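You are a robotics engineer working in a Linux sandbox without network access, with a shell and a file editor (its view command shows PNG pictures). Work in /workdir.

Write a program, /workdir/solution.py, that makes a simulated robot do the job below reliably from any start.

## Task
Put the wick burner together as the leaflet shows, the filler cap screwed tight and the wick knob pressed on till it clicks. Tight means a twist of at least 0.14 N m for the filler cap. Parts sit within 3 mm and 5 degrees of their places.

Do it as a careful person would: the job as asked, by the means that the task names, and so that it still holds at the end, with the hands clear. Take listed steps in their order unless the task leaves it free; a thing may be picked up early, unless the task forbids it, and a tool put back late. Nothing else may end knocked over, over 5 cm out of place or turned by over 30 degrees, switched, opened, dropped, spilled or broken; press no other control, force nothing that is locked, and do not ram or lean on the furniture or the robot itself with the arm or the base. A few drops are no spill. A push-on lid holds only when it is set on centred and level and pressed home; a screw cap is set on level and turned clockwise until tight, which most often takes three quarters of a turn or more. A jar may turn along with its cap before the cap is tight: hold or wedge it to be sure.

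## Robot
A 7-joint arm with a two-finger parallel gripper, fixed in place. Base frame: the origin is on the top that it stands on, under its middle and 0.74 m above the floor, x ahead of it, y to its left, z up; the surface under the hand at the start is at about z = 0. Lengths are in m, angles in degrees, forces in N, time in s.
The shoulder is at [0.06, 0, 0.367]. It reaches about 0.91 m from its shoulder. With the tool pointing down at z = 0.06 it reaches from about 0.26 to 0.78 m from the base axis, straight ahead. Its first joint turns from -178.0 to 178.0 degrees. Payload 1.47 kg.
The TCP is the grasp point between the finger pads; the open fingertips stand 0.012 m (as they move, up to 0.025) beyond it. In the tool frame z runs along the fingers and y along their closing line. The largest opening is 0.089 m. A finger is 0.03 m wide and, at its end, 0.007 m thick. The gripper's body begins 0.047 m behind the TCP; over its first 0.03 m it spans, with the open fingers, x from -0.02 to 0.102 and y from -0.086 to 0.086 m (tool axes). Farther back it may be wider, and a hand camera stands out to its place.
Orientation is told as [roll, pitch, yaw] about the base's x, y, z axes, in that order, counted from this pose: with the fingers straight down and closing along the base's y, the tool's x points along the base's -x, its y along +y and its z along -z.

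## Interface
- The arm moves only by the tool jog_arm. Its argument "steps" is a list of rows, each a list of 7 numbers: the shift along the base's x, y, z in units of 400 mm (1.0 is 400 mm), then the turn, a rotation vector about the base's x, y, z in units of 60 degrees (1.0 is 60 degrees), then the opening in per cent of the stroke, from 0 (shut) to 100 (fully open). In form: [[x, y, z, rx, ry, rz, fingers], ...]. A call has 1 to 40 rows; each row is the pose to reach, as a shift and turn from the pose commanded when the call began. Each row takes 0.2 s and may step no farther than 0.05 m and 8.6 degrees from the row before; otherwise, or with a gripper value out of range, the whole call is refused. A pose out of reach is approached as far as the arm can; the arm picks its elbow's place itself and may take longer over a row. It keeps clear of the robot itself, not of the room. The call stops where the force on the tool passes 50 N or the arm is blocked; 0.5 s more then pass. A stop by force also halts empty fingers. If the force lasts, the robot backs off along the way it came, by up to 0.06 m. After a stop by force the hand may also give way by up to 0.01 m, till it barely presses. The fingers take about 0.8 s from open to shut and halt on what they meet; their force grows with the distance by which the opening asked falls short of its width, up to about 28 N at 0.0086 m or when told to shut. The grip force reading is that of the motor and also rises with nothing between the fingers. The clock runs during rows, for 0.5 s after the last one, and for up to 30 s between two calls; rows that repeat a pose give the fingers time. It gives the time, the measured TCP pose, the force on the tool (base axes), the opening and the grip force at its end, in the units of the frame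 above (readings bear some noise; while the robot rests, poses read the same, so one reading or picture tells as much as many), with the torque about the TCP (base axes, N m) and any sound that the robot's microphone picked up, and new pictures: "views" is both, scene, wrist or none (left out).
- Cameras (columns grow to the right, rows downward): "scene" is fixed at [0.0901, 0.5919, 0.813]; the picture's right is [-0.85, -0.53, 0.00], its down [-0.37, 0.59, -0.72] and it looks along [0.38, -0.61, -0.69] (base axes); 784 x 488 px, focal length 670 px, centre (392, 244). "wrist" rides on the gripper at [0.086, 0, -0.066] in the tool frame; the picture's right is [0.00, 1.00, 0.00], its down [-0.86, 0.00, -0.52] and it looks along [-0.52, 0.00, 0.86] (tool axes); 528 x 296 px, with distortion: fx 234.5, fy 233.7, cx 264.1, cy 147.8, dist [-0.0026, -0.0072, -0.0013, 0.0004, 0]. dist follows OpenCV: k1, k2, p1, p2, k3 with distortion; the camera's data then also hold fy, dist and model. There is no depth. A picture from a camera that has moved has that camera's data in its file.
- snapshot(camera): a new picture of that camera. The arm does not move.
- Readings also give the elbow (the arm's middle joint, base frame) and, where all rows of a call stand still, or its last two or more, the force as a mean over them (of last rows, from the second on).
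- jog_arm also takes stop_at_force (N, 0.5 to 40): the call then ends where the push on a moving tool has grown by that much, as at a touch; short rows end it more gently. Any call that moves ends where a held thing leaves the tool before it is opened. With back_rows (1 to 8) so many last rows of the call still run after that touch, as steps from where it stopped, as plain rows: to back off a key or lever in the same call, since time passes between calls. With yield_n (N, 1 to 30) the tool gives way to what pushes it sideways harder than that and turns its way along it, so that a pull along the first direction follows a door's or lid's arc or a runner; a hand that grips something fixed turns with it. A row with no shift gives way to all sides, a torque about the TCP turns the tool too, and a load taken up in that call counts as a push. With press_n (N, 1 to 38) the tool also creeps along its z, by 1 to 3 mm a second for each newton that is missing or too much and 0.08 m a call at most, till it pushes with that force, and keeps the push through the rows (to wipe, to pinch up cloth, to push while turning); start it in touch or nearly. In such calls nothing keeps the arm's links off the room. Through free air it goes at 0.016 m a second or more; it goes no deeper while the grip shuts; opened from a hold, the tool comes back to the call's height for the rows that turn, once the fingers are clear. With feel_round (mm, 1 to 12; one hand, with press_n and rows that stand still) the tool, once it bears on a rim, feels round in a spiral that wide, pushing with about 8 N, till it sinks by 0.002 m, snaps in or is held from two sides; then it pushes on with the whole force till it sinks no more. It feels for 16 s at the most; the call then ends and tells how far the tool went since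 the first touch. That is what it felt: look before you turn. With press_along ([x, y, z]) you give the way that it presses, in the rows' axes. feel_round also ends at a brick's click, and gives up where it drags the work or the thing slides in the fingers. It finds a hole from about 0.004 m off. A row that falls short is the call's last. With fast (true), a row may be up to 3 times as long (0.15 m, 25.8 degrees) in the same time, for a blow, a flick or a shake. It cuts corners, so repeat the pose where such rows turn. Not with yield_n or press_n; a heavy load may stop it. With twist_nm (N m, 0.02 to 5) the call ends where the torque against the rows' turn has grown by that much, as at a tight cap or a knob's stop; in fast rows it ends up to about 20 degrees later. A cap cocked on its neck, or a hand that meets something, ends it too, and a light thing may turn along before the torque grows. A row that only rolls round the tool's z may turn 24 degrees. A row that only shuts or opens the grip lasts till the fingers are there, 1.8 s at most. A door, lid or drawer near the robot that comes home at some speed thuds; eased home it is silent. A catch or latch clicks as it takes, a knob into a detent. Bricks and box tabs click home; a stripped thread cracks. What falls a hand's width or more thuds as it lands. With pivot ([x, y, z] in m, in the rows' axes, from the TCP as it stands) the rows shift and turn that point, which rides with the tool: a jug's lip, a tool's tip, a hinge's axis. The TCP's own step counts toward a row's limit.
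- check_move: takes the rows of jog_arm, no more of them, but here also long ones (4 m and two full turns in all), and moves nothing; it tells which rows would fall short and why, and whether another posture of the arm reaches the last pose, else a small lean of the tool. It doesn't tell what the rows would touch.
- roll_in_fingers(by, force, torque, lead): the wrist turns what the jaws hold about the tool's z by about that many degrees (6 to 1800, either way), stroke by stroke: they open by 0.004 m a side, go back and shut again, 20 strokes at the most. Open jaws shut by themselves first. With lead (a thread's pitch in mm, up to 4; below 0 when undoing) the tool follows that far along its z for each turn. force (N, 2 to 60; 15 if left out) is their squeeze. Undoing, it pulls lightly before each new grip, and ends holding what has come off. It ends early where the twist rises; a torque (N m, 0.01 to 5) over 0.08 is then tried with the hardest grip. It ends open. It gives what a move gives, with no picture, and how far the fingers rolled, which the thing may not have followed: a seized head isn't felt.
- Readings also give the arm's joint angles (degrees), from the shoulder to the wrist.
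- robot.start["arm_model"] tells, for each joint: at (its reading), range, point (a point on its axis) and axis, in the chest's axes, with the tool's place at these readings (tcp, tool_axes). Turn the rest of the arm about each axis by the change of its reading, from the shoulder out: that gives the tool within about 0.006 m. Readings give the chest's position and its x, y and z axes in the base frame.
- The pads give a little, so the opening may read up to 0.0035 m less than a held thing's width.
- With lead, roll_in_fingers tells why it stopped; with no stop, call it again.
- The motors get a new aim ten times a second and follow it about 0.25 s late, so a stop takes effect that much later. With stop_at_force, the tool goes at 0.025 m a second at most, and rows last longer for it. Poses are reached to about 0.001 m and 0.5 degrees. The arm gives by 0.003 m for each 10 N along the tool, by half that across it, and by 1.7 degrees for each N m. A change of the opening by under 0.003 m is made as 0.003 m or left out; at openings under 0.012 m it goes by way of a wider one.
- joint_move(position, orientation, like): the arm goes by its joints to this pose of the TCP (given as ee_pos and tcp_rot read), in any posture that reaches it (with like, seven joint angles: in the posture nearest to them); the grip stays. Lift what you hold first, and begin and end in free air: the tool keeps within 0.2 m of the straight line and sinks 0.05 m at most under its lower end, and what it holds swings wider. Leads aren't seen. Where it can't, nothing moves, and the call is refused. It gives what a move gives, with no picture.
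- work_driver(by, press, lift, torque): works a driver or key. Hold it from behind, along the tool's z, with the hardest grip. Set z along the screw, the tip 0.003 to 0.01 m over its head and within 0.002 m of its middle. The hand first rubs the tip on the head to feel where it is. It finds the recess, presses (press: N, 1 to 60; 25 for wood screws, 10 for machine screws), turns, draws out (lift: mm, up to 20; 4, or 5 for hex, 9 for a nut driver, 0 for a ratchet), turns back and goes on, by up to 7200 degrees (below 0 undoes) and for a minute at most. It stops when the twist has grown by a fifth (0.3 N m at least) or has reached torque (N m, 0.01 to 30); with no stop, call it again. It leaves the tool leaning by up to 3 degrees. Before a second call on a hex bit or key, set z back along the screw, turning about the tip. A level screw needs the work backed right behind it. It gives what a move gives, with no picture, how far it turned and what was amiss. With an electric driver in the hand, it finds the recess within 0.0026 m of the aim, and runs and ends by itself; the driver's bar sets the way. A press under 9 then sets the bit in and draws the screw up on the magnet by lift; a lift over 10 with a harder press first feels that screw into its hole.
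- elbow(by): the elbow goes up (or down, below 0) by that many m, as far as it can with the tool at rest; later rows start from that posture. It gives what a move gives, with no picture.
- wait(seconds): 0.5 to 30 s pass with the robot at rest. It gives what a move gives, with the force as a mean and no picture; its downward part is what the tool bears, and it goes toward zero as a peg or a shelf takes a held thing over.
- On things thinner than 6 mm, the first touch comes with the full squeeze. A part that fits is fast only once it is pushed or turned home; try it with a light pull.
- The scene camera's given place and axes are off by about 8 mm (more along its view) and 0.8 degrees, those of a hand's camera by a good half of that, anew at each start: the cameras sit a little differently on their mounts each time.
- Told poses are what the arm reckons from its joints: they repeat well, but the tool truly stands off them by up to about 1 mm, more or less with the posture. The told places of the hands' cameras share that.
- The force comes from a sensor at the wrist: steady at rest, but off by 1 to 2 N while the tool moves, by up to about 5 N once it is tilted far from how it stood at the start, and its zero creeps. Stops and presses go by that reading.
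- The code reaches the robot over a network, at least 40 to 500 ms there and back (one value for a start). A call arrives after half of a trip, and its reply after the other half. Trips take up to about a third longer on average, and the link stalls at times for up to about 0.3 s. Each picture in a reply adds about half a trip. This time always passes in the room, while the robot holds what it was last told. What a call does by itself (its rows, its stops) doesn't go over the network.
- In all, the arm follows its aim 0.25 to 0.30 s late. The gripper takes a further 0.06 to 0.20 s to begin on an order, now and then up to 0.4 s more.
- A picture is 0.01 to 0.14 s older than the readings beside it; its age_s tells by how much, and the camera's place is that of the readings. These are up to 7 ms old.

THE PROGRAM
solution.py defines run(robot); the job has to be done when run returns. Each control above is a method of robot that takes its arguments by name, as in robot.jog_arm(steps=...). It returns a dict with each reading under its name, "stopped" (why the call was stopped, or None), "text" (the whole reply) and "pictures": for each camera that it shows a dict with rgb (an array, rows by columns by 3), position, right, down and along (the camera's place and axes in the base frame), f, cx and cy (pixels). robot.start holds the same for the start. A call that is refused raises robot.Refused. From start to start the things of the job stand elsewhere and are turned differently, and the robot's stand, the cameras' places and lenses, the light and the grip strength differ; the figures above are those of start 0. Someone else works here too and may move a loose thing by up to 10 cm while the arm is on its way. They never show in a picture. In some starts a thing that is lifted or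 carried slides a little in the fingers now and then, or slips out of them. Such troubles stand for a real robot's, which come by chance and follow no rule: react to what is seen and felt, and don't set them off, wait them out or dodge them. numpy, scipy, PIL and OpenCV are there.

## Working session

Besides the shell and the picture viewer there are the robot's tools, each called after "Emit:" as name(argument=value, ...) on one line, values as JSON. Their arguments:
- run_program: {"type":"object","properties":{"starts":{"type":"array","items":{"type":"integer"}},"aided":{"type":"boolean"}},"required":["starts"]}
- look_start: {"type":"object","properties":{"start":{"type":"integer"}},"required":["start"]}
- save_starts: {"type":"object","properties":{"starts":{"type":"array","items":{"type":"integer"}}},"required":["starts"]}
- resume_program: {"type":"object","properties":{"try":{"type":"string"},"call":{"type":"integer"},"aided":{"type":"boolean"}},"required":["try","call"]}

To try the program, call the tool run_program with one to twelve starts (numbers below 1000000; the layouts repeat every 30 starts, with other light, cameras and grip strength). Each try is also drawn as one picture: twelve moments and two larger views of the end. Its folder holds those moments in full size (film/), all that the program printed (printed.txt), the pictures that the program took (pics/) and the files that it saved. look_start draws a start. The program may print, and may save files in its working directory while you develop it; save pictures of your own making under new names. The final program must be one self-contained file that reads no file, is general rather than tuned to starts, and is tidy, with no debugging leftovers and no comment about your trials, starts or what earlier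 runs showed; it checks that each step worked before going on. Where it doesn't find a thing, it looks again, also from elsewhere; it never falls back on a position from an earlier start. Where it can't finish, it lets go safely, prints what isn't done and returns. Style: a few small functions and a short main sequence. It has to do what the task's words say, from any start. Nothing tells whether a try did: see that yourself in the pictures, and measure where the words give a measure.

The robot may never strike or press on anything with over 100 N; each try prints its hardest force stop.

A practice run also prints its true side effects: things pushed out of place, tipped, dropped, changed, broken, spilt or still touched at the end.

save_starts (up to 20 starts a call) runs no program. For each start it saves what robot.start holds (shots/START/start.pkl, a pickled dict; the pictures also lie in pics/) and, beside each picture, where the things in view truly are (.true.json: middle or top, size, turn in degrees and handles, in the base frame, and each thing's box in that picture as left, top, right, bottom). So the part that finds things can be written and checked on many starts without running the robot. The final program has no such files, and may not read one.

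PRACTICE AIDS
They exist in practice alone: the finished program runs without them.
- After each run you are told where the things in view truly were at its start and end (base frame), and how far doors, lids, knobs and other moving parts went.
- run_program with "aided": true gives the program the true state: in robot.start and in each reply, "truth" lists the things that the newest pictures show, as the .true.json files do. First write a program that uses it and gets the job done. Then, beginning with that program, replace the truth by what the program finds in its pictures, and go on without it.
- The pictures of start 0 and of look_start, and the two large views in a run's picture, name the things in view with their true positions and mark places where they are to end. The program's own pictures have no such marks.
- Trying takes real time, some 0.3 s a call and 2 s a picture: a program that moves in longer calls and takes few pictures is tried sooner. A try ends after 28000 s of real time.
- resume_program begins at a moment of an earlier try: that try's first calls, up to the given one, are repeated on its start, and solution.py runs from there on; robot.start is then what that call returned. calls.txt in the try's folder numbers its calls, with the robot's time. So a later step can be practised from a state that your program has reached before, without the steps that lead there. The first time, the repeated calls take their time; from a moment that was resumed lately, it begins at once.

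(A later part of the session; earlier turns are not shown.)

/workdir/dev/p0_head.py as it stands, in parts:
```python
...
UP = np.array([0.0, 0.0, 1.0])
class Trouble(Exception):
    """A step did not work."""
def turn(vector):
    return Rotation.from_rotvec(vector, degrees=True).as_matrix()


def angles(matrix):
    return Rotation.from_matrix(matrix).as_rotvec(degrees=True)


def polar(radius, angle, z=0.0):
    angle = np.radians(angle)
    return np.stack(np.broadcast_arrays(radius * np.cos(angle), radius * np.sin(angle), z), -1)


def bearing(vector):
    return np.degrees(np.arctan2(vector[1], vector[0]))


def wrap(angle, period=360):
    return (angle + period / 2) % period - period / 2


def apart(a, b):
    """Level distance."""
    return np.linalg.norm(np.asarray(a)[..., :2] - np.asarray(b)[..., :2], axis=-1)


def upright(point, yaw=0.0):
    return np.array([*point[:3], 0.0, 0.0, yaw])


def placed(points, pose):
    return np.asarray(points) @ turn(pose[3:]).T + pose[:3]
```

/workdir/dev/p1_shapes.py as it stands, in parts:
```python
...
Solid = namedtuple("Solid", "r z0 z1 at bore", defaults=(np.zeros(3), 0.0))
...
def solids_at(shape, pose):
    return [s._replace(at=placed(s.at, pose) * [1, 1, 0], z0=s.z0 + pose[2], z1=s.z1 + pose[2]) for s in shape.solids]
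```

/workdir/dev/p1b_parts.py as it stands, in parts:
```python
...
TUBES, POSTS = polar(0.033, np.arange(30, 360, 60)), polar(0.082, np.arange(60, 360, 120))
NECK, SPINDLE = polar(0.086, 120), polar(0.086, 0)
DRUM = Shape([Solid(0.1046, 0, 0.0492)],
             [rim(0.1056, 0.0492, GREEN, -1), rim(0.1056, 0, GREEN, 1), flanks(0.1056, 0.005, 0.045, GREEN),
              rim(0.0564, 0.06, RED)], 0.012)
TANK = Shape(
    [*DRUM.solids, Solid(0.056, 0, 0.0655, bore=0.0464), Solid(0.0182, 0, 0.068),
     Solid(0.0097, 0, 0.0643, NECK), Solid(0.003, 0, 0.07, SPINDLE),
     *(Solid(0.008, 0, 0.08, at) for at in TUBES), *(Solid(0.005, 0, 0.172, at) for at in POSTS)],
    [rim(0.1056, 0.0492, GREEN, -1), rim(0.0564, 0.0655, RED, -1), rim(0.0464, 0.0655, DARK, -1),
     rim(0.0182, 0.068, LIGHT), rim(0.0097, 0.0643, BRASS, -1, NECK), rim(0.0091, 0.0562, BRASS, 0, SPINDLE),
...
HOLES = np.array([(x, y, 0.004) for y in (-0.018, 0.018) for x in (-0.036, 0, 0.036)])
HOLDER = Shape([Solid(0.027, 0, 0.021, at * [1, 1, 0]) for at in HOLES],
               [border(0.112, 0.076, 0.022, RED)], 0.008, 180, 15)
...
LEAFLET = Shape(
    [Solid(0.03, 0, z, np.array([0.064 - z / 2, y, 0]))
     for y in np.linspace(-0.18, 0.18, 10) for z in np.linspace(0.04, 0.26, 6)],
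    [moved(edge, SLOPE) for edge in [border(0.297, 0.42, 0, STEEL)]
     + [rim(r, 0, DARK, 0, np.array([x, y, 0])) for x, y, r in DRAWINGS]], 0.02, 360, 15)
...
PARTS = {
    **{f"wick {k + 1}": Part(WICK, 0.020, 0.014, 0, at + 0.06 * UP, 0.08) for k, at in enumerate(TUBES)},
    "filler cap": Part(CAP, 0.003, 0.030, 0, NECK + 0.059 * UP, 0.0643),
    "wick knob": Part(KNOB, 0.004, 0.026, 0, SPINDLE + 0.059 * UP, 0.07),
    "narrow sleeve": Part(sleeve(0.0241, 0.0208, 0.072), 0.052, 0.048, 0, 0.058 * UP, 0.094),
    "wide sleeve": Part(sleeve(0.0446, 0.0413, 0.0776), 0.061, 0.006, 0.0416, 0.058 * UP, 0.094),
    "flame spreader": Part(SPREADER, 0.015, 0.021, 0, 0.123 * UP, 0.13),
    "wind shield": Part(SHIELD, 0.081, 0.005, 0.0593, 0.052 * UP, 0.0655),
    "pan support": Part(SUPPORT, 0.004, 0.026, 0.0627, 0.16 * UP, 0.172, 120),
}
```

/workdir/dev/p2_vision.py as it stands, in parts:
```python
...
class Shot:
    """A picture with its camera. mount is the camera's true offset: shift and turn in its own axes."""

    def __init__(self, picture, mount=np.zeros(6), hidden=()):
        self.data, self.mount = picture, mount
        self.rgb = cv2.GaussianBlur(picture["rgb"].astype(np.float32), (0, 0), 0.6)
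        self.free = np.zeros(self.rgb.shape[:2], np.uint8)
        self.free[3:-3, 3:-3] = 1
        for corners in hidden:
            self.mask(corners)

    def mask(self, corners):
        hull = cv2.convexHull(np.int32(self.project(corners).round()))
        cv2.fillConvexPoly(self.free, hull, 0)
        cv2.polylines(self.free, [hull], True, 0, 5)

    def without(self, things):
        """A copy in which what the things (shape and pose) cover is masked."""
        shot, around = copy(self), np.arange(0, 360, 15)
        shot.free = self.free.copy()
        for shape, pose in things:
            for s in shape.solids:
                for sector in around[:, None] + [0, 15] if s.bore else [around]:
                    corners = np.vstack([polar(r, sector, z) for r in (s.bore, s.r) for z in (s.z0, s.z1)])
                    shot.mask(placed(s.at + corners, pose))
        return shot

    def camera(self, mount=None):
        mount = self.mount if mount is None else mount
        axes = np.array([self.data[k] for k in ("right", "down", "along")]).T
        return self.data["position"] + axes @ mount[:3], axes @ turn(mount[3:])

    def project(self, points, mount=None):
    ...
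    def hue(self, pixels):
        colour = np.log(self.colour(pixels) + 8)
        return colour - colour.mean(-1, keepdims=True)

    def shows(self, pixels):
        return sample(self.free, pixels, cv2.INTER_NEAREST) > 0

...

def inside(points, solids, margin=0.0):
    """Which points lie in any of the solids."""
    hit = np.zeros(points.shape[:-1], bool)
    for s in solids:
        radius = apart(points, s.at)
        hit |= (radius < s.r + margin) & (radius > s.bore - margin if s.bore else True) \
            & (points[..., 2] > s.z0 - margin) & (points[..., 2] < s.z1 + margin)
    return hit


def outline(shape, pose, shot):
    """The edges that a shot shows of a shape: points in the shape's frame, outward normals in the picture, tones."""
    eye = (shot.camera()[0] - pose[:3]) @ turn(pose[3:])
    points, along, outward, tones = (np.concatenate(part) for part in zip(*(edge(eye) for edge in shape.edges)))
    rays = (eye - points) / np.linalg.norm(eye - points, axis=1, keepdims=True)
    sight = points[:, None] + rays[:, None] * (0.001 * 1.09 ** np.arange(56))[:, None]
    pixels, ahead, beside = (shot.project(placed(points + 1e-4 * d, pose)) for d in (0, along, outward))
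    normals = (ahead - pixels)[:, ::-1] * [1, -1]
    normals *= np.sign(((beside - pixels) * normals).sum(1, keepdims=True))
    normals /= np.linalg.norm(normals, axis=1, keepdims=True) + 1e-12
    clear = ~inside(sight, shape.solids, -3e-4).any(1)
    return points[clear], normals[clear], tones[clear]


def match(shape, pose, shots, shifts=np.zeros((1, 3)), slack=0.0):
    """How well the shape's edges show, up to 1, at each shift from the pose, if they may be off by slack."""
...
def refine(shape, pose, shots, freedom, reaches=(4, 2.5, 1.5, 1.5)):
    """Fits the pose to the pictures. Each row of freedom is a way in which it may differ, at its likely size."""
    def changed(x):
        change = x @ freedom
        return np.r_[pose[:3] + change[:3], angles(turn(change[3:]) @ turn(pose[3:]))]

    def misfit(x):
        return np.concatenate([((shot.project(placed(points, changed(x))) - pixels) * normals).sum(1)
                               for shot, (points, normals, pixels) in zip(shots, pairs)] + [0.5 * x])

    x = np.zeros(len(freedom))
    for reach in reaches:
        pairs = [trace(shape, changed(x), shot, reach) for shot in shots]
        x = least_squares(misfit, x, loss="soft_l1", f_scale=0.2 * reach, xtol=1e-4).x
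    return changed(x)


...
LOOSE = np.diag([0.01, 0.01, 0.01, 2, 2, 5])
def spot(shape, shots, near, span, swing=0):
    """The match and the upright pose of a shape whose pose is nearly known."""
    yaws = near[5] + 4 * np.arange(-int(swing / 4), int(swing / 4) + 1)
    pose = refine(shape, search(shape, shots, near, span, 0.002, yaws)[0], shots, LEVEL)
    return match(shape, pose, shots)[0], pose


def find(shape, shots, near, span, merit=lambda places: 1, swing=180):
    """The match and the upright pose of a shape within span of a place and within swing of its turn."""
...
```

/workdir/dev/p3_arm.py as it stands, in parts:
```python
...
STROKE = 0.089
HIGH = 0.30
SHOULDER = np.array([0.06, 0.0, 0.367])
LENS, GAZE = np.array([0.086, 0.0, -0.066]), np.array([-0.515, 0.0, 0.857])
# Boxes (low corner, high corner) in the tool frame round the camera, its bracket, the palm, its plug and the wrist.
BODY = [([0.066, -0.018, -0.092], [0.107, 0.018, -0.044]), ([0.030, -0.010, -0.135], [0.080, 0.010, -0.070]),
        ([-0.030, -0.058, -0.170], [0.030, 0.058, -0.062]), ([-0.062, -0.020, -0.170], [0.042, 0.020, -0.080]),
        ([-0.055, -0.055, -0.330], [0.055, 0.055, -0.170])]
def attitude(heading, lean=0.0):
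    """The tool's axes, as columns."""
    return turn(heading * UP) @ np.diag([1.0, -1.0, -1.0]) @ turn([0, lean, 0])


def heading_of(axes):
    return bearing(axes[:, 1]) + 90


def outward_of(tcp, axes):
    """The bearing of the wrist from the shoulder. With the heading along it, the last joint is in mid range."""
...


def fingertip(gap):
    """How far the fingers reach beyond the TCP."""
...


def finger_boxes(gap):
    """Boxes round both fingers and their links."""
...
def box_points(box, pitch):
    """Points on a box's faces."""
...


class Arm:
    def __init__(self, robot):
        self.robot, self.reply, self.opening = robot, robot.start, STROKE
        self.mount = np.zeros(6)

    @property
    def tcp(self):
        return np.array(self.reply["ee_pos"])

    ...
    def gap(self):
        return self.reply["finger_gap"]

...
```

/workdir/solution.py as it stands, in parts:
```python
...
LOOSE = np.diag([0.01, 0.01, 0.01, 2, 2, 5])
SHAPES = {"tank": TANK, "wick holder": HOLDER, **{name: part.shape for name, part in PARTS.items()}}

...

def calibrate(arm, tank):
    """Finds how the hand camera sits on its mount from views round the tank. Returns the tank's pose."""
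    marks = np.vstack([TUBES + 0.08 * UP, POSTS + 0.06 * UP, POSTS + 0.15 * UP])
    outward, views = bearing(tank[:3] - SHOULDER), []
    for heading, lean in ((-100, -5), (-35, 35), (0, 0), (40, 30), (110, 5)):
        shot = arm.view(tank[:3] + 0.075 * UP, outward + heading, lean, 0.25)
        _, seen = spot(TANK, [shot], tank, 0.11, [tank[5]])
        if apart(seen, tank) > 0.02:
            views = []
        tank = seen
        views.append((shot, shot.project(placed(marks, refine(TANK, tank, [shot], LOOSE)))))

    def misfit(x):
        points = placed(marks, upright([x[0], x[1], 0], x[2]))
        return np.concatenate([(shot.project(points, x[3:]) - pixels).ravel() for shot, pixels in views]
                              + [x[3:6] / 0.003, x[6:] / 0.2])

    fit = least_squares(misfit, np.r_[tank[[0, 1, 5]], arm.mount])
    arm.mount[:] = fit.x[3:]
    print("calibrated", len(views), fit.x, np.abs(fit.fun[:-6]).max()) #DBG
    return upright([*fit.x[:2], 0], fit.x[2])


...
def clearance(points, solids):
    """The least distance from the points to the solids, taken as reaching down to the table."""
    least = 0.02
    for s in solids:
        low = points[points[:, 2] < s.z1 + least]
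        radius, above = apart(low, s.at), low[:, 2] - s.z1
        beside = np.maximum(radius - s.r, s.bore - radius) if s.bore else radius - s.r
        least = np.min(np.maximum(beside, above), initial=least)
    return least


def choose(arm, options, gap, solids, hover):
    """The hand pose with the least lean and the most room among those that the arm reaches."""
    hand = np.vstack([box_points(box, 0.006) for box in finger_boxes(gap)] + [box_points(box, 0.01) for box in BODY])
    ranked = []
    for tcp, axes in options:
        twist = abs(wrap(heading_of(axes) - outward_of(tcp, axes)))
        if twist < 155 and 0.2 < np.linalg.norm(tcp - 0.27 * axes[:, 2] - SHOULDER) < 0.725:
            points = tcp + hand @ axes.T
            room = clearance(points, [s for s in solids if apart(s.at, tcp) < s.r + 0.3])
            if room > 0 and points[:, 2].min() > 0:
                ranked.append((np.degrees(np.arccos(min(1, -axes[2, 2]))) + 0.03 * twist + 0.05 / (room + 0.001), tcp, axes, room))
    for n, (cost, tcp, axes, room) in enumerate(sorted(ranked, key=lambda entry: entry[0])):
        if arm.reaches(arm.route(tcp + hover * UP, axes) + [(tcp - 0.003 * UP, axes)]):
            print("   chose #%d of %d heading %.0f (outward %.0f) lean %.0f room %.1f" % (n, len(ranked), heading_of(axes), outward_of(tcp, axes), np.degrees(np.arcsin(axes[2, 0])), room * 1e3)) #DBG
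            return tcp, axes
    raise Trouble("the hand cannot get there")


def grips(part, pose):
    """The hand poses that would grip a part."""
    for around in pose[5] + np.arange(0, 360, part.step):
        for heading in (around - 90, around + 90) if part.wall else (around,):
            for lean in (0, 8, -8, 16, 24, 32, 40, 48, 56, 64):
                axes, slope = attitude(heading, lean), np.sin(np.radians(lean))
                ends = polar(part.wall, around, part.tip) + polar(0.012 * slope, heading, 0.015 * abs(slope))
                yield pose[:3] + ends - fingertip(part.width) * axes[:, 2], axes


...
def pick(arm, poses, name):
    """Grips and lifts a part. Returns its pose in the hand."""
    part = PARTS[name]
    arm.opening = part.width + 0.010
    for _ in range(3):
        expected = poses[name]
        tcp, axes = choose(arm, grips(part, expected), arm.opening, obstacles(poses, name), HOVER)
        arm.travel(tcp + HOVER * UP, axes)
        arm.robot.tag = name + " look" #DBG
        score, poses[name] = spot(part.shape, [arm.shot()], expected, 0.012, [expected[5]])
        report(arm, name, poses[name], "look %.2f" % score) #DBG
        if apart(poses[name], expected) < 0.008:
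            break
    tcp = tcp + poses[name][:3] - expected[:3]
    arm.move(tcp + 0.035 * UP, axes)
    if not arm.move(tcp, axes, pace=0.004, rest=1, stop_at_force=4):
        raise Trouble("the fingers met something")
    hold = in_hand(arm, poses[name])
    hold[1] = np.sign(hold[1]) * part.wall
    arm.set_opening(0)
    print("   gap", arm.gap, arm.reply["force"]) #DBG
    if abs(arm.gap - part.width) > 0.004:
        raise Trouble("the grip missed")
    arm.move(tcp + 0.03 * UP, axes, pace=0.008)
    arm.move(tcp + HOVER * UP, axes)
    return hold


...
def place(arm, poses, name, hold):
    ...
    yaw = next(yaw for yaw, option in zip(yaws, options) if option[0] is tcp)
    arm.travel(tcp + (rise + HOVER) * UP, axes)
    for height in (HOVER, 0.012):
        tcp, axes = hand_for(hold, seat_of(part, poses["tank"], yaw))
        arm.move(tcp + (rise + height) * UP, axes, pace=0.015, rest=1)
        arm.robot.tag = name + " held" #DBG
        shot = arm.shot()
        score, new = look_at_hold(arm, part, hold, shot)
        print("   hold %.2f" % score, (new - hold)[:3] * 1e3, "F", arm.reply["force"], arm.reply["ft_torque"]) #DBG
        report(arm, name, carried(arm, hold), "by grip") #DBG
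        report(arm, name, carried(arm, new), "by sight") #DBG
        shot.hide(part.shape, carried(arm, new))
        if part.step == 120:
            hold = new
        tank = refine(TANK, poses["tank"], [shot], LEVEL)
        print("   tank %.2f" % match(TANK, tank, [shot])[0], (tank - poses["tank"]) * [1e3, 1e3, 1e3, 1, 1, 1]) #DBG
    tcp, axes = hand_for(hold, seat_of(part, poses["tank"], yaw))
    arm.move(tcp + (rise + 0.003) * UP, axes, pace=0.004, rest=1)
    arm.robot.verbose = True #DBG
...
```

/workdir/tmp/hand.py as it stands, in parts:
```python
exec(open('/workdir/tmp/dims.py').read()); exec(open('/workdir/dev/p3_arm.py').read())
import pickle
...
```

```bash
cd /workdir && python - <<'E'
s=open('dev/p2_vision.py').read()
a=s.index('def inside('); b=s.index('def outline(')
s=s[:a]+'''def hidden(points, eye, solids, margin=-3e-4):
    """Which points any of the solids, grown by the margin, hides from the eye."""
    r, z0, z1, at, bore = (np.array(values) for values in zip(*solids))
    start, ray = points[:, None] - at, (eye - points)[:, None]
    low, high = np.sort([(z - start[..., 2]) / ray[..., 2] for z in (z0 - margin, z1 + margin)], 0).clip(0, 1)
    nearest = (-(start * ray)[..., :2].sum(-1) / (ray[..., :2] ** 2).sum(-1)).clip(low, high)
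    least, *ends = (apart(start, -along[..., None] * ray) for along in (nearest, low, high))
    return ((high > low) & (least < r + margin) & (np.maximum(*ends) > bore - margin)).any(1)


'''+s[b:]
s=s.replace('''    rays = (eye - points) / np.linalg.norm(eye - points, axis=1, keepdims=True)
    sight = points[:, None] + rays[:, None] * (0.001 * 1.09 ** np.arange(56))[:, None]
''','')
s=s.replace("clear = ~inside(sight, shape.solids, -3e-4).any(1)","clear = ~hidden(points + 0.001 * (eye - points) / np.linalg.norm(eye), eye, shape.solids)")
s=s.replace('''    def __init__(self, picture, mount=np.zeros(6), hidden=()):''','''    def __init__(self, picture, mount=np.zeros(6), masked=()):''').replace("for corners in hidden:","for corners in masked:")
a=s.index('    def without('); b=s.index('    def camera(')
s=s[:a]+'''    def without(self, solids, pose=np.zeros(6)):
        """A copy in which what the solids cover is masked."""
        shot, around = copy(self), np.arange(0, 360, 15)
        shot.free = self.free.copy()
        for s in solids:
            for sector in around[:, None] + [0, 15] if s.bore else [around]:
                corners = np.vstack([polar(r, sector, z) for r in (s.bore, s.r) for z in (s.z0, s.z1)])
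                shot.mask(placed(s.at + corners, pose))
        return shot

'''+s[b:]
open('dev/p2_vision.py','w').write(s)

s=open('dev/p3_arm.py').read()
s=s.replace("LENS, GAZE = np.array([0.086, 0.0, -0.066]), np.array([-0.515, 0.0, 0.857])","LENS, GAZE = np.array([0.086, 0.0, -0.066]), np.array([-0.423, 0.0, 0.906])")
a=s.index('class Arm:')
s=s[:a]+'''def facing(point, heading, lean, distance):
    """The hand pose from which the camera has a point in clear view above the fingers."""
    axes = attitude(heading, lean)
    return point - axes @ (LENS + distance * GAZE), axes


def in_hand(tcp, axes, pose):
    """A pose in the tool frame."""
    return np.r_[(pose[:3] - tcp) @ axes, angles(axes.T @ turn(pose[3:]))]


def hand_for(hold, pose):
    """The hand pose that puts what it holds at a pose."""
    axes = turn(pose[3:]) @ turn(hold[3:]).T
    return pose[:3] - axes @ hold[:3], axes


class Arm:
    """The robot with its latest readings. hold is the pose in the tool frame of the part that it holds."""

    def __init__(self, robot):
        self.robot, self.reply, self.opening = robot, robot.start, 0.0
        self.mount, self.part, self.hold = np.zeros(6), None, None

    @property
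    def tcp(self):
        return np.array(self.reply["ee_pos"])

    @property
    def axes(self):
        return Rotation.from_euler("xyz", self.reply["tcp_rot"], degrees=True).as_matrix() @ np.diag([-1, 1, -1])

    @property
    def carried(self):
        """The pose of the held part."""
        return np.r_[self.tcp + self.axes @ self.hold[:3], angles(self.axes @ turn(self.hold[3:]))]

    def path(self, stops, pace, sweep=8.0):
        """Poses on straight lines through the stops, turning the way round that the last joint allows."""
        tcp, axes, poses = self.tcp, self.axes, []
        outward, joint = outward_of(tcp, axes), self.reply["joint angles"][6]
        heading = outward - joint + wrap(heading_of(axes) - outward + joint)
        for end, end_axes in stops:
            outward = outward_of(end, end_axes)
            spin = outward + wrap(heading_of(end_axes) - outward) - heading
            spin = wrap(spin) if abs(wrap(spin)) < 5 else spin
            tilt = angles((turn(spin * UP) @ axes).T @ end_axes)
            count = int(max(np.linalg.norm(end - tcp) / pace, (abs(spin) + np.linalg.norm(tilt)) / sweep)) + 1
            poses += [(tcp + s * (end - tcp), turn(s * spin * UP) @ axes @ turn(s * tilt))
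                      for s in np.arange(1, count + 1) / count]
            tcp, axes, heading = end, end_axes, heading + spin
        return poses

    def rows(self, poses):
        opening = 100 * self.opening / STROKE
        return [[*((tcp - self.tcp) / 0.4).tolist(), *(angles(axes @ self.axes.T) / 60).tolist(), opening]
                for tcp, axes in poses]

    def reaches(self, stops):
        return "every row is in reach" in self.robot.check_move(steps=self.rows(self.path(stops, 0.2, 45)))["text"]

    def jog(self, poses, **feel):
        """Tells whether the hand got through the poses. Only a move that feels its way may be stopped."""
        self.reply = self.robot.jog_arm(steps=self.rows(poses), **feel)
        if self.part and self.reply["finger_gap"] < max(self.part.width - 0.006, 0.0012):
            self.part = None
            raise Trouble("it slipped out of the fingers")
        if self.reply["stopped"] and not feel:
            raise Trouble(self.reply["stopped"])
        return not self.reply["stopped"] and "out of reach" not in self.reply["text"]

    def follow(self, stops, pace=0.035, rest=0, **feel):
        poses = self.path(stops, pace)
        poses += poses[-1:] * rest
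        count = 40 if pace < 0.01 else 18
        return all(self.jog(poses[k:k + count], **feel) for k in range(0, len(poses), count))

    def move(self, tcp, axes=None, **options):
        return self.follow([(tcp, self.axes if axes is None else axes)], **options)

    def stay(self, **feel):
        self.jog([(self.tcp, self.axes)] * 3, **feel)

    def route(self, tcp, axes):
        """Stops that lead to a pose over the top of everything."""
        def raised(point, axes):
            return point + max(HIGH - point[2], 0) * (UP - axes[:, 2] * [1, 1, 0]), axes
        return [raised(self.tcp, self.axes), raised(tcp, axes), (tcp, axes)]

    def travel(self, tcp, axes):
        return self.follow(self.route(tcp, axes), rest=1)

    def home(self, outward):
        """Rises and takes up an easy posture, with the elbow on top."""
        rise, _ = self.route(self.tcp, self.axes)[0]
        self.move(rise + max(0.36 - rise[2], 0) * UP)
        tcp, axes = SHOULDER * [1, 1, 0] + polar(0.42, outward, 0.36), attitude(outward)
        orientation = Rotation.from_matrix(axes @ np.diag([-1, 1, -1])).as_euler("xyz", degrees=True)
        try:
            self.reply = self.robot.joint_move(position=tcp.tolist(), orientation=orientation.tolist(),
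                                               like=[float(outward), 0, 0, 115, 0, 65, 0])
        except self.robot.Refused:
            note("home refused") #DBG
            self.move(tcp, axes)

    def set_opening(self, opening):
        self.part, self.opening = None, opening
        self.stay()

    def shot(self, whole=False):
        """A picture from the hand camera, with the fingers masked and, unless whole, what they hold."""
        picture = self.robot.snapshot(camera="wrist")["pictures"]["wrist"]
        fingers = [self.tcp + box_points(box, 1) @ self.axes.T for box in finger_boxes(self.reply["finger_gap"])]
        shot = Shot(picture, self.mount, fingers)
        return shot.without(self.part.shape.solids, self.carried) if self.part and not whole else shot

    def view(self, tcp, axes):
        self.travel(tcp, axes)
        return self.shot()


'''
open('dev/p3_arm.py','w').write(s)
E
cat > dev/p4_job.py <<'E'
# ---------------------------------------------------------------- the bench

SEEN = 0.27
HOVER = 0.08
WICKS = list(PARTS)[:6]


def extent(shape):
    return max(apart(s.at, UP) + s.r for s in shape.solids)


class Bench:
    """What is known of the table: the things' shapes and poses, pictures of it and its hue."""

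    def __init__(self):
        self.shapes = {"tank": TANK, "leaflet": LEAFLET, "wick holder": HOLDER}
        self.shapes.update((name, part.shape) for name, part in PARTS.items())
        self.poses, self.shots, self.hue = {}, [], None

    @property
    def tank(self):
        return self.poses["tank"]

    @property
    def outward(self):
        return bearing(self.tank[:3] - SHOULDER)

    def solids(self, but=None):
        return [s._replace(r=s.r + 0.02 * (name == "leaflet"))
                for name, pose in self.poses.items() if name != but for s in solids_at(self.shapes[name], pose)]

    def put(self, name, pose):
        """Notes where a thing is. The wicks that are left go with their holder."""
        self.poses[name] = pose
        for wick, hole in zip(WICKS, HOLES):
            if name == "wick holder" and wick in self.shapes:
                self.poses[wick] = upright(placed(hole, pose))

    def join(self, name, seat):
        """Makes a part one with the tank."""
        solids = solids_at(self.shapes.pop(name), seat)
        self.shapes["tank"] = TANK._replace(solids=self.shapes["tank"].solids + solids)
        del self.poses[name]

    def bare(self, shots, places, radius):
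        """The share of a ring round each place that shows as bare table."""
        bare, shown = 0, 2
        for shot in shots:
            pixels = shot.project(places[:, None] + polar(radius, np.arange(0, 360, 20)))
            bare += (shot.shows(pixels) & (np.linalg.norm(shot.hue(pixels) - self.hue, axis=-1) < 0.08)).sum(1)
            shown += shot.shows(pixels).sum(1)
        return bare / shown

    def seek(self, name, shots, near, span, swing=180):
        """The match and the pose of a thing that stands on the table, in pictures cleared of the other things."""
        others = [s._replace(r=s.r + 0.002, bore=0) for s in self.solids(name) if apart(s.at, near) < span + 0.35]
        shots, shape = [shot.without(others) for shot in shots], self.shapes[name]
        ring = extent(shape) + 0.015
        return find(shape, shots, near, span, lambda places: (2 * self.bare(shots, places, ring)).clip(0, 1) , swing)


# ---------------------------------------------------------------- choosing where the hand goes

def hand_points(gap):
    return np.vstack([box_points(box, 0.006) for box in finger_boxes(gap)] + [box_points(box, 0.01) for box in BODY])


def clearance(points, solids, least=0.02):
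    """The least distance from the points to the solids, taken as reaching down to the table."""
    low, high = points.min(0), points.max(0)
    for s in solids:
        if s.z1 + least > low[2] and apart(s.at, s.at.clip(low, high)) < s.r + least:
            radius = apart(points, s.at)
            beside = np.maximum(radius - s.r, s.bore - radius) if s.bore else radius - s.r
            least = min(least, np.maximum(beside, points[:, 2] - s.z1).min())
    return least


def lean_of(axes):
    return np.degrees(np.arccos(min(1, -axes[2, 2])))


def choose(arm, options, gap, solids, hover=0.0):
    """The number of the hand pose with the least lean and the most room among those that the arm reaches."""
    hand, ranked = hand_points(gap), []
    for number, (tcp, axes) in enumerate(options):
        twist = abs(wrap(heading_of(axes) - outward_of(tcp, axes)))
        if twist < 155 and 0.2 < np.linalg.norm(tcp - 0.27 * axes[:, 2] - SHOULDER) < 0.725:
            points = tcp + hand @ axes.T
            room = clearance(points, solids)
            if room > 0 and points[:, 2].min() > 0:
                ranked.append((2 * lean_of(axes) + 0.03 * twist + 0.05 / (room + 0.001), number))
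    for cost, number in sorted(ranked):
        tcp, axes = options[number]
        if arm.reaches(arm.route(tcp + hover * UP, axes) + [(tcp - 0.003 * UP, axes)]):
            note("chose #%d of %d twist %.0f lean %.0f room %.1f" % (sorted(ranked).index((cost, number)), len(ranked), wrap(heading_of(axes) - outward_of(tcp, axes)), np.degrees(np.arcsin(axes[2, 0])), 1e3 * clearance(tcp + hand @ axes.T, solids))) #DBG
            return number
    raise Trouble("the hand cannot get there")


def grips(part, pose):
    """The hand poses that would grip a part."""
    for around in pose[5] + np.arange(0, 360, part.step):
        for heading in (around - 90, around + 90) if part.wall else (around,):
            for lean in (0, 8, -8, 16, 24, 32, 40, 48, 56, 64):
                axes, slope = attitude(heading, lean), np.sin(np.radians(lean))
                ends = polar(part.wall, around, part.tip) + polar(0.012 * slope, heading, 0.015 * abs(slope))
                yield pose[:3] + ends - fingertip(part.width) * axes[:, 2], axes


# ---------------------------------------------------------------- finding the things

def find_tank(arm, rough):
    """Looks for the tank with the hand camera, first at its rough place and then round about."""
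    for swing in (0, 30, -30, 60, -60, 90, -90):
        near = SHOULDER * [1, 1, 0] + polar(np.clip(apart(rough, SHOULDER), 0.35, 0.6), bearing(rough - SHOULDER) + swing)
        shot = arm.view(*facing(near, bearing(near - SHOULDER), 10, 0.42))
        _, drum = find(DRUM, [shot], upright(near), 0.25)
        _, tank = find(TANK, [shot], drum, 0.01)
        if match(TANK, refine(TANK, tank, [shot], LOOSE), [shot])[0] > 0.45:
            return tank
    raise Trouble("the tank is not to be seen")


def calibrate(arm, tank):
    """Finds how the hand camera sits on its mount from views round the tank. Returns the tank's pose."""
    marks = np.vstack([TUBES + 0.08 * UP, POSTS + 0.06 * UP, POSTS + 0.15 * UP])
    outward, views = bearing(tank[:3] - SHOULDER), []

    def misfit(x):
        points = placed(marks, upright([x[0], x[1], 0], x[2]))
        return np.concatenate([(shot.project(points, x[3:]) - pixels).ravel() for shot, pixels in views]
                              + [x[3:6] / 0.003, x[6:] / 0.2])

    for heading, lean in 3 * [(0, 0), (40, 30), (110, 5), (-35, 35), (-100, -5)]:
        arm.robot.tag = "calibrate" #DBG
        shot = arm.view(*facing(tank[:3] + 0.075 * UP, outward + heading, lean, 0.26))
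        _, seen = find(TANK, [shot], find(DRUM, [shot], tank, 0.12)[1] * [1, 1, 0, 0, 0, 0] + upright(0 * UP, tank[5]), 0.01, swing=30)
        fit = refine(TANK, seen, [shot], LOOSE, (6, 4, 2.5, 1.5, 1.5))
        note("view %.2f" % match(TANK, fit, [shot])[0], fit) #DBG
        if apart(seen, tank) > 0.012:
            tank, views = seen, []
        if match(TANK, fit, [shot])[0] > 0.5:
            views.append((shot, shot.project(placed(marks, fit))))
            x = least_squares(misfit, np.r_[tank[[0, 1, 5]], arm.mount]).x
            tank, arm.mount[:] = upright([x[0], x[1], 0], x[2]), x[3:]
        if len(views) == 5:
            note("calibrated", x, np.abs(misfit(x)[:-6]).max()) #DBG
            turned = [upright(tank, tank[5] + yaw) for yaw in (0, 120, 240)]
            return max(turned, key=lambda pose: match(TANK, pose, [shot for shot, _ in views])[0])
    raise Trouble("the tank is not to be made out")


def scan(arm, bench, swing=0):
    """Takes pictures of the whole table."""
    arm.robot.tag = "scan" #DBG
    views = ((-0.24, -75, 8), (-0.24, 75, 8), (0, 0, 20), (0.25, 0, 32), (0.2, -50, 20))
    bench.shots = [arm.view(*facing(bench.tank[:3] + polar(out, bench.outward), bench.outward + heading + swing, lean, 0.45))
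                   for out, heading, lean in views]


def look_at(arm, bench, name, shun=()):
    """A picture of a thing from above, with nothing in the way and not from a heading to be shunned."""
    point, solids = bench.poses[name][:3], bench.solids(name)
    views = [facing(point, bench.outward + heading, lean, 0.4) for heading in range(0, 360, 30) for lean in (0, 15, 30, 45)
             if all(abs(wrap(bench.outward + heading - other)) > 40 for other in shun)]
    clear = [(tcp, axes) for tcp, axes in views
             if not hidden(point[None] + 0.025 * UP, tcp + axes @ LENS, solids + [PLINTH], 0.02)[0]] or views
    arm.robot.tag = name + " above" #DBG
    return arm.view(*clear[choose(arm, clear, arm.opening, solids)])


def locate(arm, bench, name):
    """Finds a thing where it was last seen or, failing that, anywhere on the table. Checks on its neighbours too."""
    shun, swing = [], 45 if name in bench.poses else 180
    for attempt in range(4):
        if attempt > 1:
            scan(arm, bench, 25 * (-1) ** attempt)
        if attempt > 1 or name not in bench.poses:
            score, pose = bench.seek(name, bench.shots, bench.poses.get(name, bench.tank), 0.55, swing)
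            report(arm, name, pose, "scan %.2f" % score) #DBG
            bench.poses[name] = pose
        shot = look_at(arm, bench, name, shun)
        score, pose = bench.seek(name, [shot], bench.poses[name], 0.12, swing)
        report(arm, name, pose, "above %.2f" % score) #DBG
        if score > SEEN:
            bench.put(name, pose)
            return shot
        shun.append(heading_of(arm.axes))
    raise Trouble(f"the {name} is not to be seen")


def check_others(bench, shot, name):
    """Follows any other thing that the picture shows to have left its place."""
    for other, pose in list(bench.poses.items()):
        if other not in (name, "leaflet", *WICKS) and shot.shows(shot.project(pose[None, None, :3])).all() \
                and match(bench.shapes[other], pose, [shot], slack=0.002)[0] < SEEN / 2:
            score, found = bench.seek(other, [shot], pose, 0.11, 45)
            note("check", other, "%.2f" % score, found - pose) #DBG
            if score > 1.3 * SEEN:
                bench.put(other, found)


def survey(arm):
    """Finds the tank, the leaflet and all the parts."""
    bench, scene = Bench(), Shot(arm.robot.start["pictures"]["scene"])
    _, rough = find(DRUM, [scene], upright(polar(0.35, 0)), 0.72)
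    arm.home(np.clip(bearing(rough[:3] - SHOULDER), -90, 90))
    bench.put("tank", calibrate(arm, find_tank(arm, rough[:3])))
    report(arm, "tank", bench.tank, "calibrated") #DBG
    LOG.append(("mount", arm.mount.copy())) #DBG
    scan(arm, bench)
    rings = [shot.project(bench.tank[:3] + polar(0.16, np.arange(0, 360, 3))[None]) for shot in bench.shots]
    bench.hue = np.median(np.vstack([shot.hue(ring)[shot.shows(ring)] for shot, ring in zip(bench.shots, rings)]), 0)
    score, leaflet = spot(LEAFLET, bench.shots, find(LEAFLET, [scene], rough, 0.5)[1], 0.04, 4)
    report(arm, "leaflet", leaflet, "%.2f" % score) #DBG
    if score > SEEN:
        bench.put("leaflet", leaflet)
    for name in ("wind shield", "wick holder", "pan support", "wide sleeve", "narrow sleeve", "flame spreader",
                 "filler cap", "wick knob"):
        locate(arm, bench, name)
    return bench


E
cat > dev/p5_steps.py <<'E'
# ---------------------------------------------------------------- the steps

def pick(arm, bench, name):
    """Grips a part and lifts it."""
    part, thing = PARTS[name], "wick holder" if name in WICKS else name
    check_others(bench, locate(arm, bench, thing), thing)
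    options = list(grips(part, bench.poses[name]))
    tcp, axes = options[choose(arm, options, part.width + 0.01, bench.solids(name), HOVER)]
    hold = in_hand(tcp, axes, bench.poses[name])
    arm.opening = part.width + 0.01
    arm.robot.tag = name + " look" #DBG
    score, pose = spot(part.shape, [arm.view(tcp + HOVER * UP, axes)], bench.poses[name], 0.008)
    report(arm, name, pose, "look %.2f" % score) #DBG
    if score < SEEN:
        raise Trouble("it is not where it was")
    bench.put(name, pose)
    tcp, axes = hand_for(hold, pose)
    arm.move(tcp + 0.035 * UP, axes)
    if not arm.move(tcp, axes, pace=0.004, rest=1, stop_at_force=4):
        raise Trouble("the fingers met something")
    arm.hold = in_hand(arm.tcp, arm.axes, pose)
    arm.hold[1] = hold[1]
    arm.set_opening(0)
    note("gap", arm.reply["finger_gap"], arm.reply["force"]) #DBG
    if abs(arm.reply["finger_gap"] - part.width) > 0.004:
        arm.set_opening(part.width + 0.01)
        raise Trouble("the grip missed")
    arm.part = part
    arm.move(tcp + 0.03 * UP, axes, pace=0.008)
    arm.move(tcp + HOVER * UP, axes)
    check_hold(arm, name, "lifted") #DBG


def check_hold(arm, name, what):
    arm.robot.tag = name + " " + what #DBG
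    shot = arm.shot(whole=True)
    report(arm, name, arm.carried, what + " by grip", hold=arm.hold.copy()) #DBG
    if name == "pan support":
        pose = refine(arm.part.shape, arm.carried, [shot], LOOSE, (12, 8, 6, 4, 2.5, 1.5, 1.5))
        arm.hold = in_hand(arm.tcp, arm.axes, pose)
        report(arm, name, arm.carried, what + " by sight") #DBG
    return shot.without(arm.part.shape.solids, arm.carried)


def approach(arm, bench, name, places, rise):
    """Carries the held part to above the best of some poses. Returns its number."""
    options = [hand_for(arm.hold, pose) for pose in places]
    number = choose(arm, options, arm.part.width + 0.006, bench.solids(name), rise + HOVER)
    tcp, axes = options[number]
    if not arm.travel(tcp + (rise + HOVER) * UP, axes):
        raise Trouble("the hand did not get there")
    return number


def lower(arm, pose, rise):
    """Lowers the held part towards a pose until it bears. Returns how far above the pose it is then."""
    tcp, axes = hand_for(arm.hold, pose)
    if arm.move(tcp + (rise + 0.003) * UP, axes, pace=0.004, rest=1, stop_at_force=4):
        arm.move(tcp - 0.008 * UP, axes, pace=0.001, stop_at_force=4)
    note("foot above seat %.1f" % (1e3 * (arm.carried[2] - pose[2])), arm.reply["force"]) #DBG
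    return arm.carried[2] - pose[2]


def release(arm):
    arm.set_opening(arm.part.width + 0.006)
    arm.move(arm.tcp + 0.03 * UP, pace=0.008)


def set_aside(arm, bench, name):
    """Stands the held part on a free piece of the table where an upright hand can take it; a wick in its hole."""
    was, radius, solids = bench.poses[name], extent(arm.part.shape), bench.solids(name)
    places = [was]
    if name not in WICKS:
        places = SHOULDER * [1, 1, 0] + polar(*np.meshgrid(np.arange(0.28, 0.67, 0.02), np.arange(-120, 120, 2))).reshape(-1, 3)
        shots = [shot.without(solids) for shot in bench.shots]
        places = places[np.minimum(bench.bare(shots, places, radius + 0.02), bench.bare(shots, places, radius / 2)) > 0.75]
        rooms = np.array([clearance(place[None], solids, radius + 0.06) - radius for place in places])
        order = [k for k in np.argsort(apart(places, was) - 4 * rooms) if rooms[k] > 0.015]
        places = [upright(places[k], was[5] + yaw) for k in order[:40:2] for yaw in range(0, 360, 30)]
    pose = places[approach(arm, bench, name, places, 0)]
    note("aside at", pose) #DBG
    check_hold(arm, name, "aside")
    if lower(arm, pose, 0.02) > 0.005:
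        raise Trouble("it met something on the way down")
    bench.put(name, pose)
    release(arm)
    arm.move(arm.tcp + 0.05 * UP)


def place(arm, bench, name):
    """Sets the held part on its seat and lets go. Returns the seat in the tank's frame."""
    part, rise = arm.part, arm.part.entry - arm.part.seat[2]

    def on_tank(seat):
        return upright(placed(seat[:3], bench.tank), bench.tank[5] + seat[5])

    locate(arm, bench, "tank")
    seats = [upright(part.seat, yaw) for yaw in range(0, 360, part.step)]
    seat = seats[approach(arm, bench, name, [on_tank(seat) for seat in seats], rise)]
    score, tank = spot(bench.shapes["tank"], [check_hold(arm, name, "hover")], bench.tank, 0.004)
    report(arm, "tank", tank, "hover %.2f" % score) #DBG
    if score < SEEN:
        raise Trouble("the tank is not where it was")
    bench.put("tank", tank)
    tcp, axes = hand_for(arm.hold, on_tank(seat))
    arm.move(tcp + (rise + 0.015) * UP, axes, pace=0.015, rest=1)
    score, tank = spot(bench.shapes["tank"], [check_hold(arm, name, "close")], bench.tank, 0.004) #DBG
    report(arm, "tank", tank, "close %.2f" % score) #DBG
    if 0.004 < lower(arm, on_tank(seat), rise) < rise + 0.003:
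        arm.stay(press_n=8, press_along=[0, 0, -1], feel_round=4)
        note("after feeling %.1f" % (1e3 * (arm.carried[2] - seat[2]))) #DBG
    check_hold(arm, name, "seated") #DBG
    if arm.carried[2] > seat[2] + 0.004:
        raise Trouble("it does not go down to its seat")
    bench.put(name, on_tank(seat))
    release(arm)
    return seat


def stroke(arm, start, end):
    """Turns the gripped cap clockwise from one heading to another. Tells whether it is tight."""
    rest = arm.reply["ft_torque"][2]
    if arm.move(arm.tcp, attitude(end), twist_nm=0.15, press_n=4):
        return False
    heading = end + wrap(heading_of(arm.axes) - (start + end) / 2) + (start - end) / 2
    for heading in np.arange(heading - 2, end - 3, -2):
        arm.jog([(arm.tcp, turn(-2 * UP) @ arm.axes)] * 3)
        note("twist %.0f %.3f" % (heading, arm.reply["ft_torque"][2] - rest)) #DBG
        if arm.reply["ft_torque"][2] - rest > 0.2:
            return True
    return False


def screw_tight(arm, bench):
    """Turns the cap in strokes through the widest sector that the posts leave the hand."""
    tcp = placed(NECK, bench.tank) + (0.063 + fingertip(0.03)) * UP
    hand, solids = hand_points(0.037), bench.solids("filler cap")
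    free = [heading for heading in bench.outward + np.arange(-150, 151, 5)
            if clearance(tcp + hand @ attitude(heading).T, solids) > 0.003]
    end, *_, start = max(np.split(free, np.flatnonzero(np.diff(free) > 6) + 1), key=len)
    note("sector", start - bench.outward, end - bench.outward) #DBG
    arm.opening = 0.037
    arm.travel(tcp + 0.008 * UP, attitude(start))
    for turned in np.arange(0, 2000, start - end):
        if not arm.move(tcp, attitude(start), pace=0.004, rest=1, stop_at_force=4):
            raise Trouble("the fingers met something")
        arm.set_opening(0)
        if abs(arm.reply["finger_gap"] - 0.03) > 0.004:
            raise Trouble("the cap is not on the neck")
        tight = stroke(arm, start, end)
        arm.set_opening(0.037)
        arm.move(tcp + 0.008 * UP)
        if tight:
            note("tight after", turned) #DBG
            return
        arm.move(tcp + 0.008 * UP, attitude(start))
    raise Trouble("it does not get tight")


def press_home(arm, bench):
    """Presses on the knob with the shut fingertips, ever harder, until it clicks."""
    top = placed(SPINDLE, bench.tank) + (0.08 + fingertip(0)) * UP
    arm.set_opening(0)
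    axes = attitude(heading_of(arm.axes))
    arm.move(top + 0.005 * UP, axes, pace=0.008, rest=1)
    rest = arm.reply["force"][2]
    arm.move(top - 0.005 * UP, axes, pace=0.001, stop_at_force=3)
    note("knob top %.1f" % (1e3 * (arm.tcp[2] - top[2]))) #DBG
    for _ in range(20):
        if "snap" in arm.reply["text"] or arm.reply["force"][2] - rest > 47:
            break
        arm.jog([(arm.tcp - 0.0012 * UP, arm.axes)] * 2)
    clicked = "snap" in arm.reply["text"]
    note("pressed", clicked, arm.reply["force"], 1e3 * (arm.tcp[2] - top[2])) #DBG
    arm.move(top + 0.02 * UP, axes, pace=0.004)
    if not clicked:
        raise Trouble("it does not click")


def inspect(arm, bench, name, seat):
    """Checks from above that a part sits in its place."""
    pose = upright(placed(seat[:3], bench.tank), bench.tank[5] + seat[5])
    arm.robot.tag = name + " done" #DBG
    arm.move(arm.tcp + 0.06 * UP, rest=1)
    score, seen = spot(bench.shapes[name], [arm.shot()], pose, 0.004)
    report(arm, name, seen, "done %.2f off %.1f" % (score, 1e3 * apart(seen, pose))) #DBG


def fit(arm, bench, name):
    """Puts one part on the tank, trying again after any trouble."""
    for _ in range(5):
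        try:
            if not arm.part:
                arm.home(bench.outward)
                pick(arm, bench, name)
            if lean_of(arm.axes) > 10 and name not in WICKS:
                set_aside(arm, bench, name)
                continue
            seat = place(arm, bench, name)
            if name == "filler cap":
                screw_tight(arm, bench)
                seat[2] -= 0.006
            if name == "wick knob":
                press_home(arm, bench)
            inspect(arm, bench, name, seat)
            return bench.join(name, seat)
        except Trouble as trouble:
            print(f"{name}: {trouble}")
            note("TROUBLE", name, trouble) #DBG
            arm.robot.tag = name + " trouble"; arm.shot(); report(arm, name, bench.poses[name], "trouble") #DBG
            arm.move(arm.tcp + 0.06 * UP, pace=0.008)
    raise Trouble(f"the {name} could not be fitted")


E
cat > dev/main.py <<'E'
def run(robot):
    robot = Spy(robot) #DBG
    arm, left = Arm(robot), list(PARTS)
    try:
        bench = survey(arm)
        while left:
            note("=====", left[0]) #DBG
            fit(arm, bench, left[0])
            left.pop(0)
        arm.home(bench.outward)
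    except (Trouble, robot.Refused) as trouble:
        print(f"Not done: {', '.join(left)} ({trouble})")
    finally: #DBG
        dump() #DBG
E
cat > dev/devlog.py <<'E'
import pickle,time
LOG=[]; TXT=[]; SPY=[]; T0=time.process_time()
def note(*a): TXT.append(('#%d t%.0f '%(SPY[0].n,SPY[0].last['time_s']) if SPY else '')+' '.join(str(x) for x in a))
def things(rep):
    D={}
    for t in rep.get('truth') or []: D.setdefault(t['name'],[]).append(t)
    return D
class Spy:
    def __init__(s,robot): s._r=robot; s.start=robot.start; s.Refused=robot.Refused; s.last=s.seen=robot.start; s.tag=''; s.n=0; s.verbose=False; SPY[:]=[s]; LOG[:]=[('start',robot.start)]; TXT[:]=[]; s.known=things(robot.start); s.calls=[]
    def __getattr__(s,name):
        f=getattr(s._r,name)
        def g(**kw):
            s.n+=1; rep=f(**kw)
            if name=='snapshot':
                s.seen=rep; s.known.update(things(rep))
                LOG.append((s.tag,dict(s.last,pictures=rep['pictures'],truth=rep.get('truth'),call=s.n)))
            elif name!='check_move':
                s.last=rep
                extra=[l for l in rep['text'].split('\n') if l.split(':')[0] not in ('time_s','ee_pos','tcp_rot','force','ft_torque','finger_gap','grip_force','joint angles','elbow','chest position','chest axes','mean force',"joints allow a turn about the tool's z of")]
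                line='#%d %s t=%.0f %s %s F %s T %s gap %s %s J %s %s %s'%(s.n,name[:4],rep['time_s'],rep['ee_pos'],rep['tcp_rot'],rep['force'],rep['ft_torque'],rep['finger_gap'],rep['grip_force'],rep['joint angles'],{k:v for k,v in kw.items() if k!='steps'} or '',extra or '')
                s.calls.append(line)
                if extra: note('   !',extra)
            return rep
        return g
def dump():
    note('cpu %.0f'%(time.process_time()-T0))
    pickle.dump(LOG,open('log.pkl','wb')); open('notes.txt','w').write('\n'.join(TXT)+'\n'); open('moves.txt','w').write('\n'.join(SPY[0].calls)+'\n')

np.set_printoptions(suppress=True,linewidth=200,precision=4)
TRUE={'tank':'stove tank','narrow sleeve':'narrow burner sleeve','wide sleeve':'wide burner sleeve',**{f'wick {k}':'stove wick' for k in range(1,7)}}
def report(arm,name,pose,what,**more):
    ts=arm.robot.known.get(TRUE.get(name,name))
    LOG[-1][1].setdefault('est',[]).append((name,what,np.array(pose),more)) if isinstance(LOG[-1][1],dict) else 0
    if not ts: return note(name,what,pose)
    t=min(ts,key=lambda t:np.linalg.norm(np.array(t['centre'])-pose[:3]))
    note(name,what,pose[:3].round(3),'true-est',((np.r_[t['centre'][:2],t['foot_top_z'][0]]-pose[:3])*1e3).round(1),'tilt',t['tilt'],'yaw',t['yaw'],pose[3:].round(1),'' if TRUE.get(name,name) in things(arm.robot.seen) else '(old)')
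E
cat > build.sh <<'E'
#!/bin/sh
cd /workdir; cat dev/p0_head.py dev/p1_shapes.py dev/p1b_parts.py dev/p2_vision.py dev/p3_arm.py dev/p4_job.py dev/p5_steps.py dev/devlog.py dev/${1:-main}.py > solution.py; python -m pyflakes solution.py 2>/dev/null; python -c "exec(open('/workdir/solution.py').read())"
E
python - <<'E'
s=open('/workdir/dev/p3_arm.py').read()
s=s.replace("LENS, GAZE =","PLINTH = Solid(0.07, 0, 0.3, SHOULDER * [1, 1, 0])\nLENS, GAZE =")
open('/workdir/dev/p3_arm.py','w').write(s)
E
./build.sh
```

```text
(no output)
```

Emit:
run_program(starts=[31], aided=true)

```text
start 31: the program ran to its end; ended at 377 s after 256 calls; force stops 0; side effects: none; picture: runs/019_start31/film.png
truly, at the start (base frame, m): stove tank middle [0.513, -0.093, 0.086], turned 179.0 degrees; stove wick middle [0.327, 0.056, 0.025], turned -176.0 degrees; stove wick middle [0.291, 0.054, 0.025], turned -176.0 degrees; stove wick middle [0.256, 0.051, 0.025], turned -176.0 degrees; stove wick middle [0.33, 0.021, 0.025], turned -176.0 degrees; stove wick middle [0.294, 0.018, 0.025], turned -176.0 degrees; stove wick middle [0.258, 0.015, 0.025], turned -176.0 degrees; narrow burner sleeve middle [0.571, 0.087, 0.036], turned -163.0 degrees; flame spreader middle [0.705, 0.091, 0.012], turned -155.0 degrees; wide burner sleeve middle [0.681, -0.085, 0.039], turned -179.0 degrees; wind shield middle [0.285, -0.168, 0.049], turned 179.0 degrees; pan support middle [0.857, -0.179, 0.013], turned 151.0 degrees; filler cap middle [0.731, 0.002, 0.009], turned -176.0 degrees; wick knob middle [0.233, -0.064, 0.011], turned -158.0 degrees; wick holder middle [0.293, 0.036, 0.011], turned -176.0 degrees
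truly, at the end (base frame, m): stove tank middle [0.513, -0.093, 0.086], turned 179.0 degrees; stove wick middle [0.497, -0.064, 0.081], turned 173.0 degrees; stove wick middle [0.48, -0.092, 0.081], turned 178.0 degrees; stove wick middle [0.496, -0.121, 0.081], turned 132.0 degrees; stove wick middle [0.528, -0.121, 0.081], turned -136.0 degrees; stove wick middle [0.546, -0.093, 0.081], turned -170.0 degrees; stove wick middle [0.258, 0.016, 0.025], turned -175.0 degrees; narrow burner sleeve middle [0.571, 0.087, 0.036], turned -163.0 degrees; flame spreader middle [0.705, 0.091, 0.012], turned -155.0 degrees; wide burner sleeve middle [0.681, -0.085, 0.039], turned -179.0 degrees; wind shield middle [0.285, -0.168, 0.049], turned 179.0 degrees; pan support middle [0.857, -0.179, 0.013], turned 151.0 degrees; filler cap middle [0.731, 0.002, 0.009], turned -176.0 degrees; wick knob middle [0.233, -0.064, 0.011], turned -158.0 degrees; wick holder middle [0.293, 0.037, 0.011], turned -175.0 degrees
wick 6: the fingers met something
wick 6: the fingers met something
wick 6: the fingers met something
wick 6: the fingers met something
wick 6: the fingers met something
Not done: wick 6, filler cap, wick knob, narrow sleeve, wide sleeve, flame spreader, wind shield, pan support (the wick 6 could not be fitted)
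```

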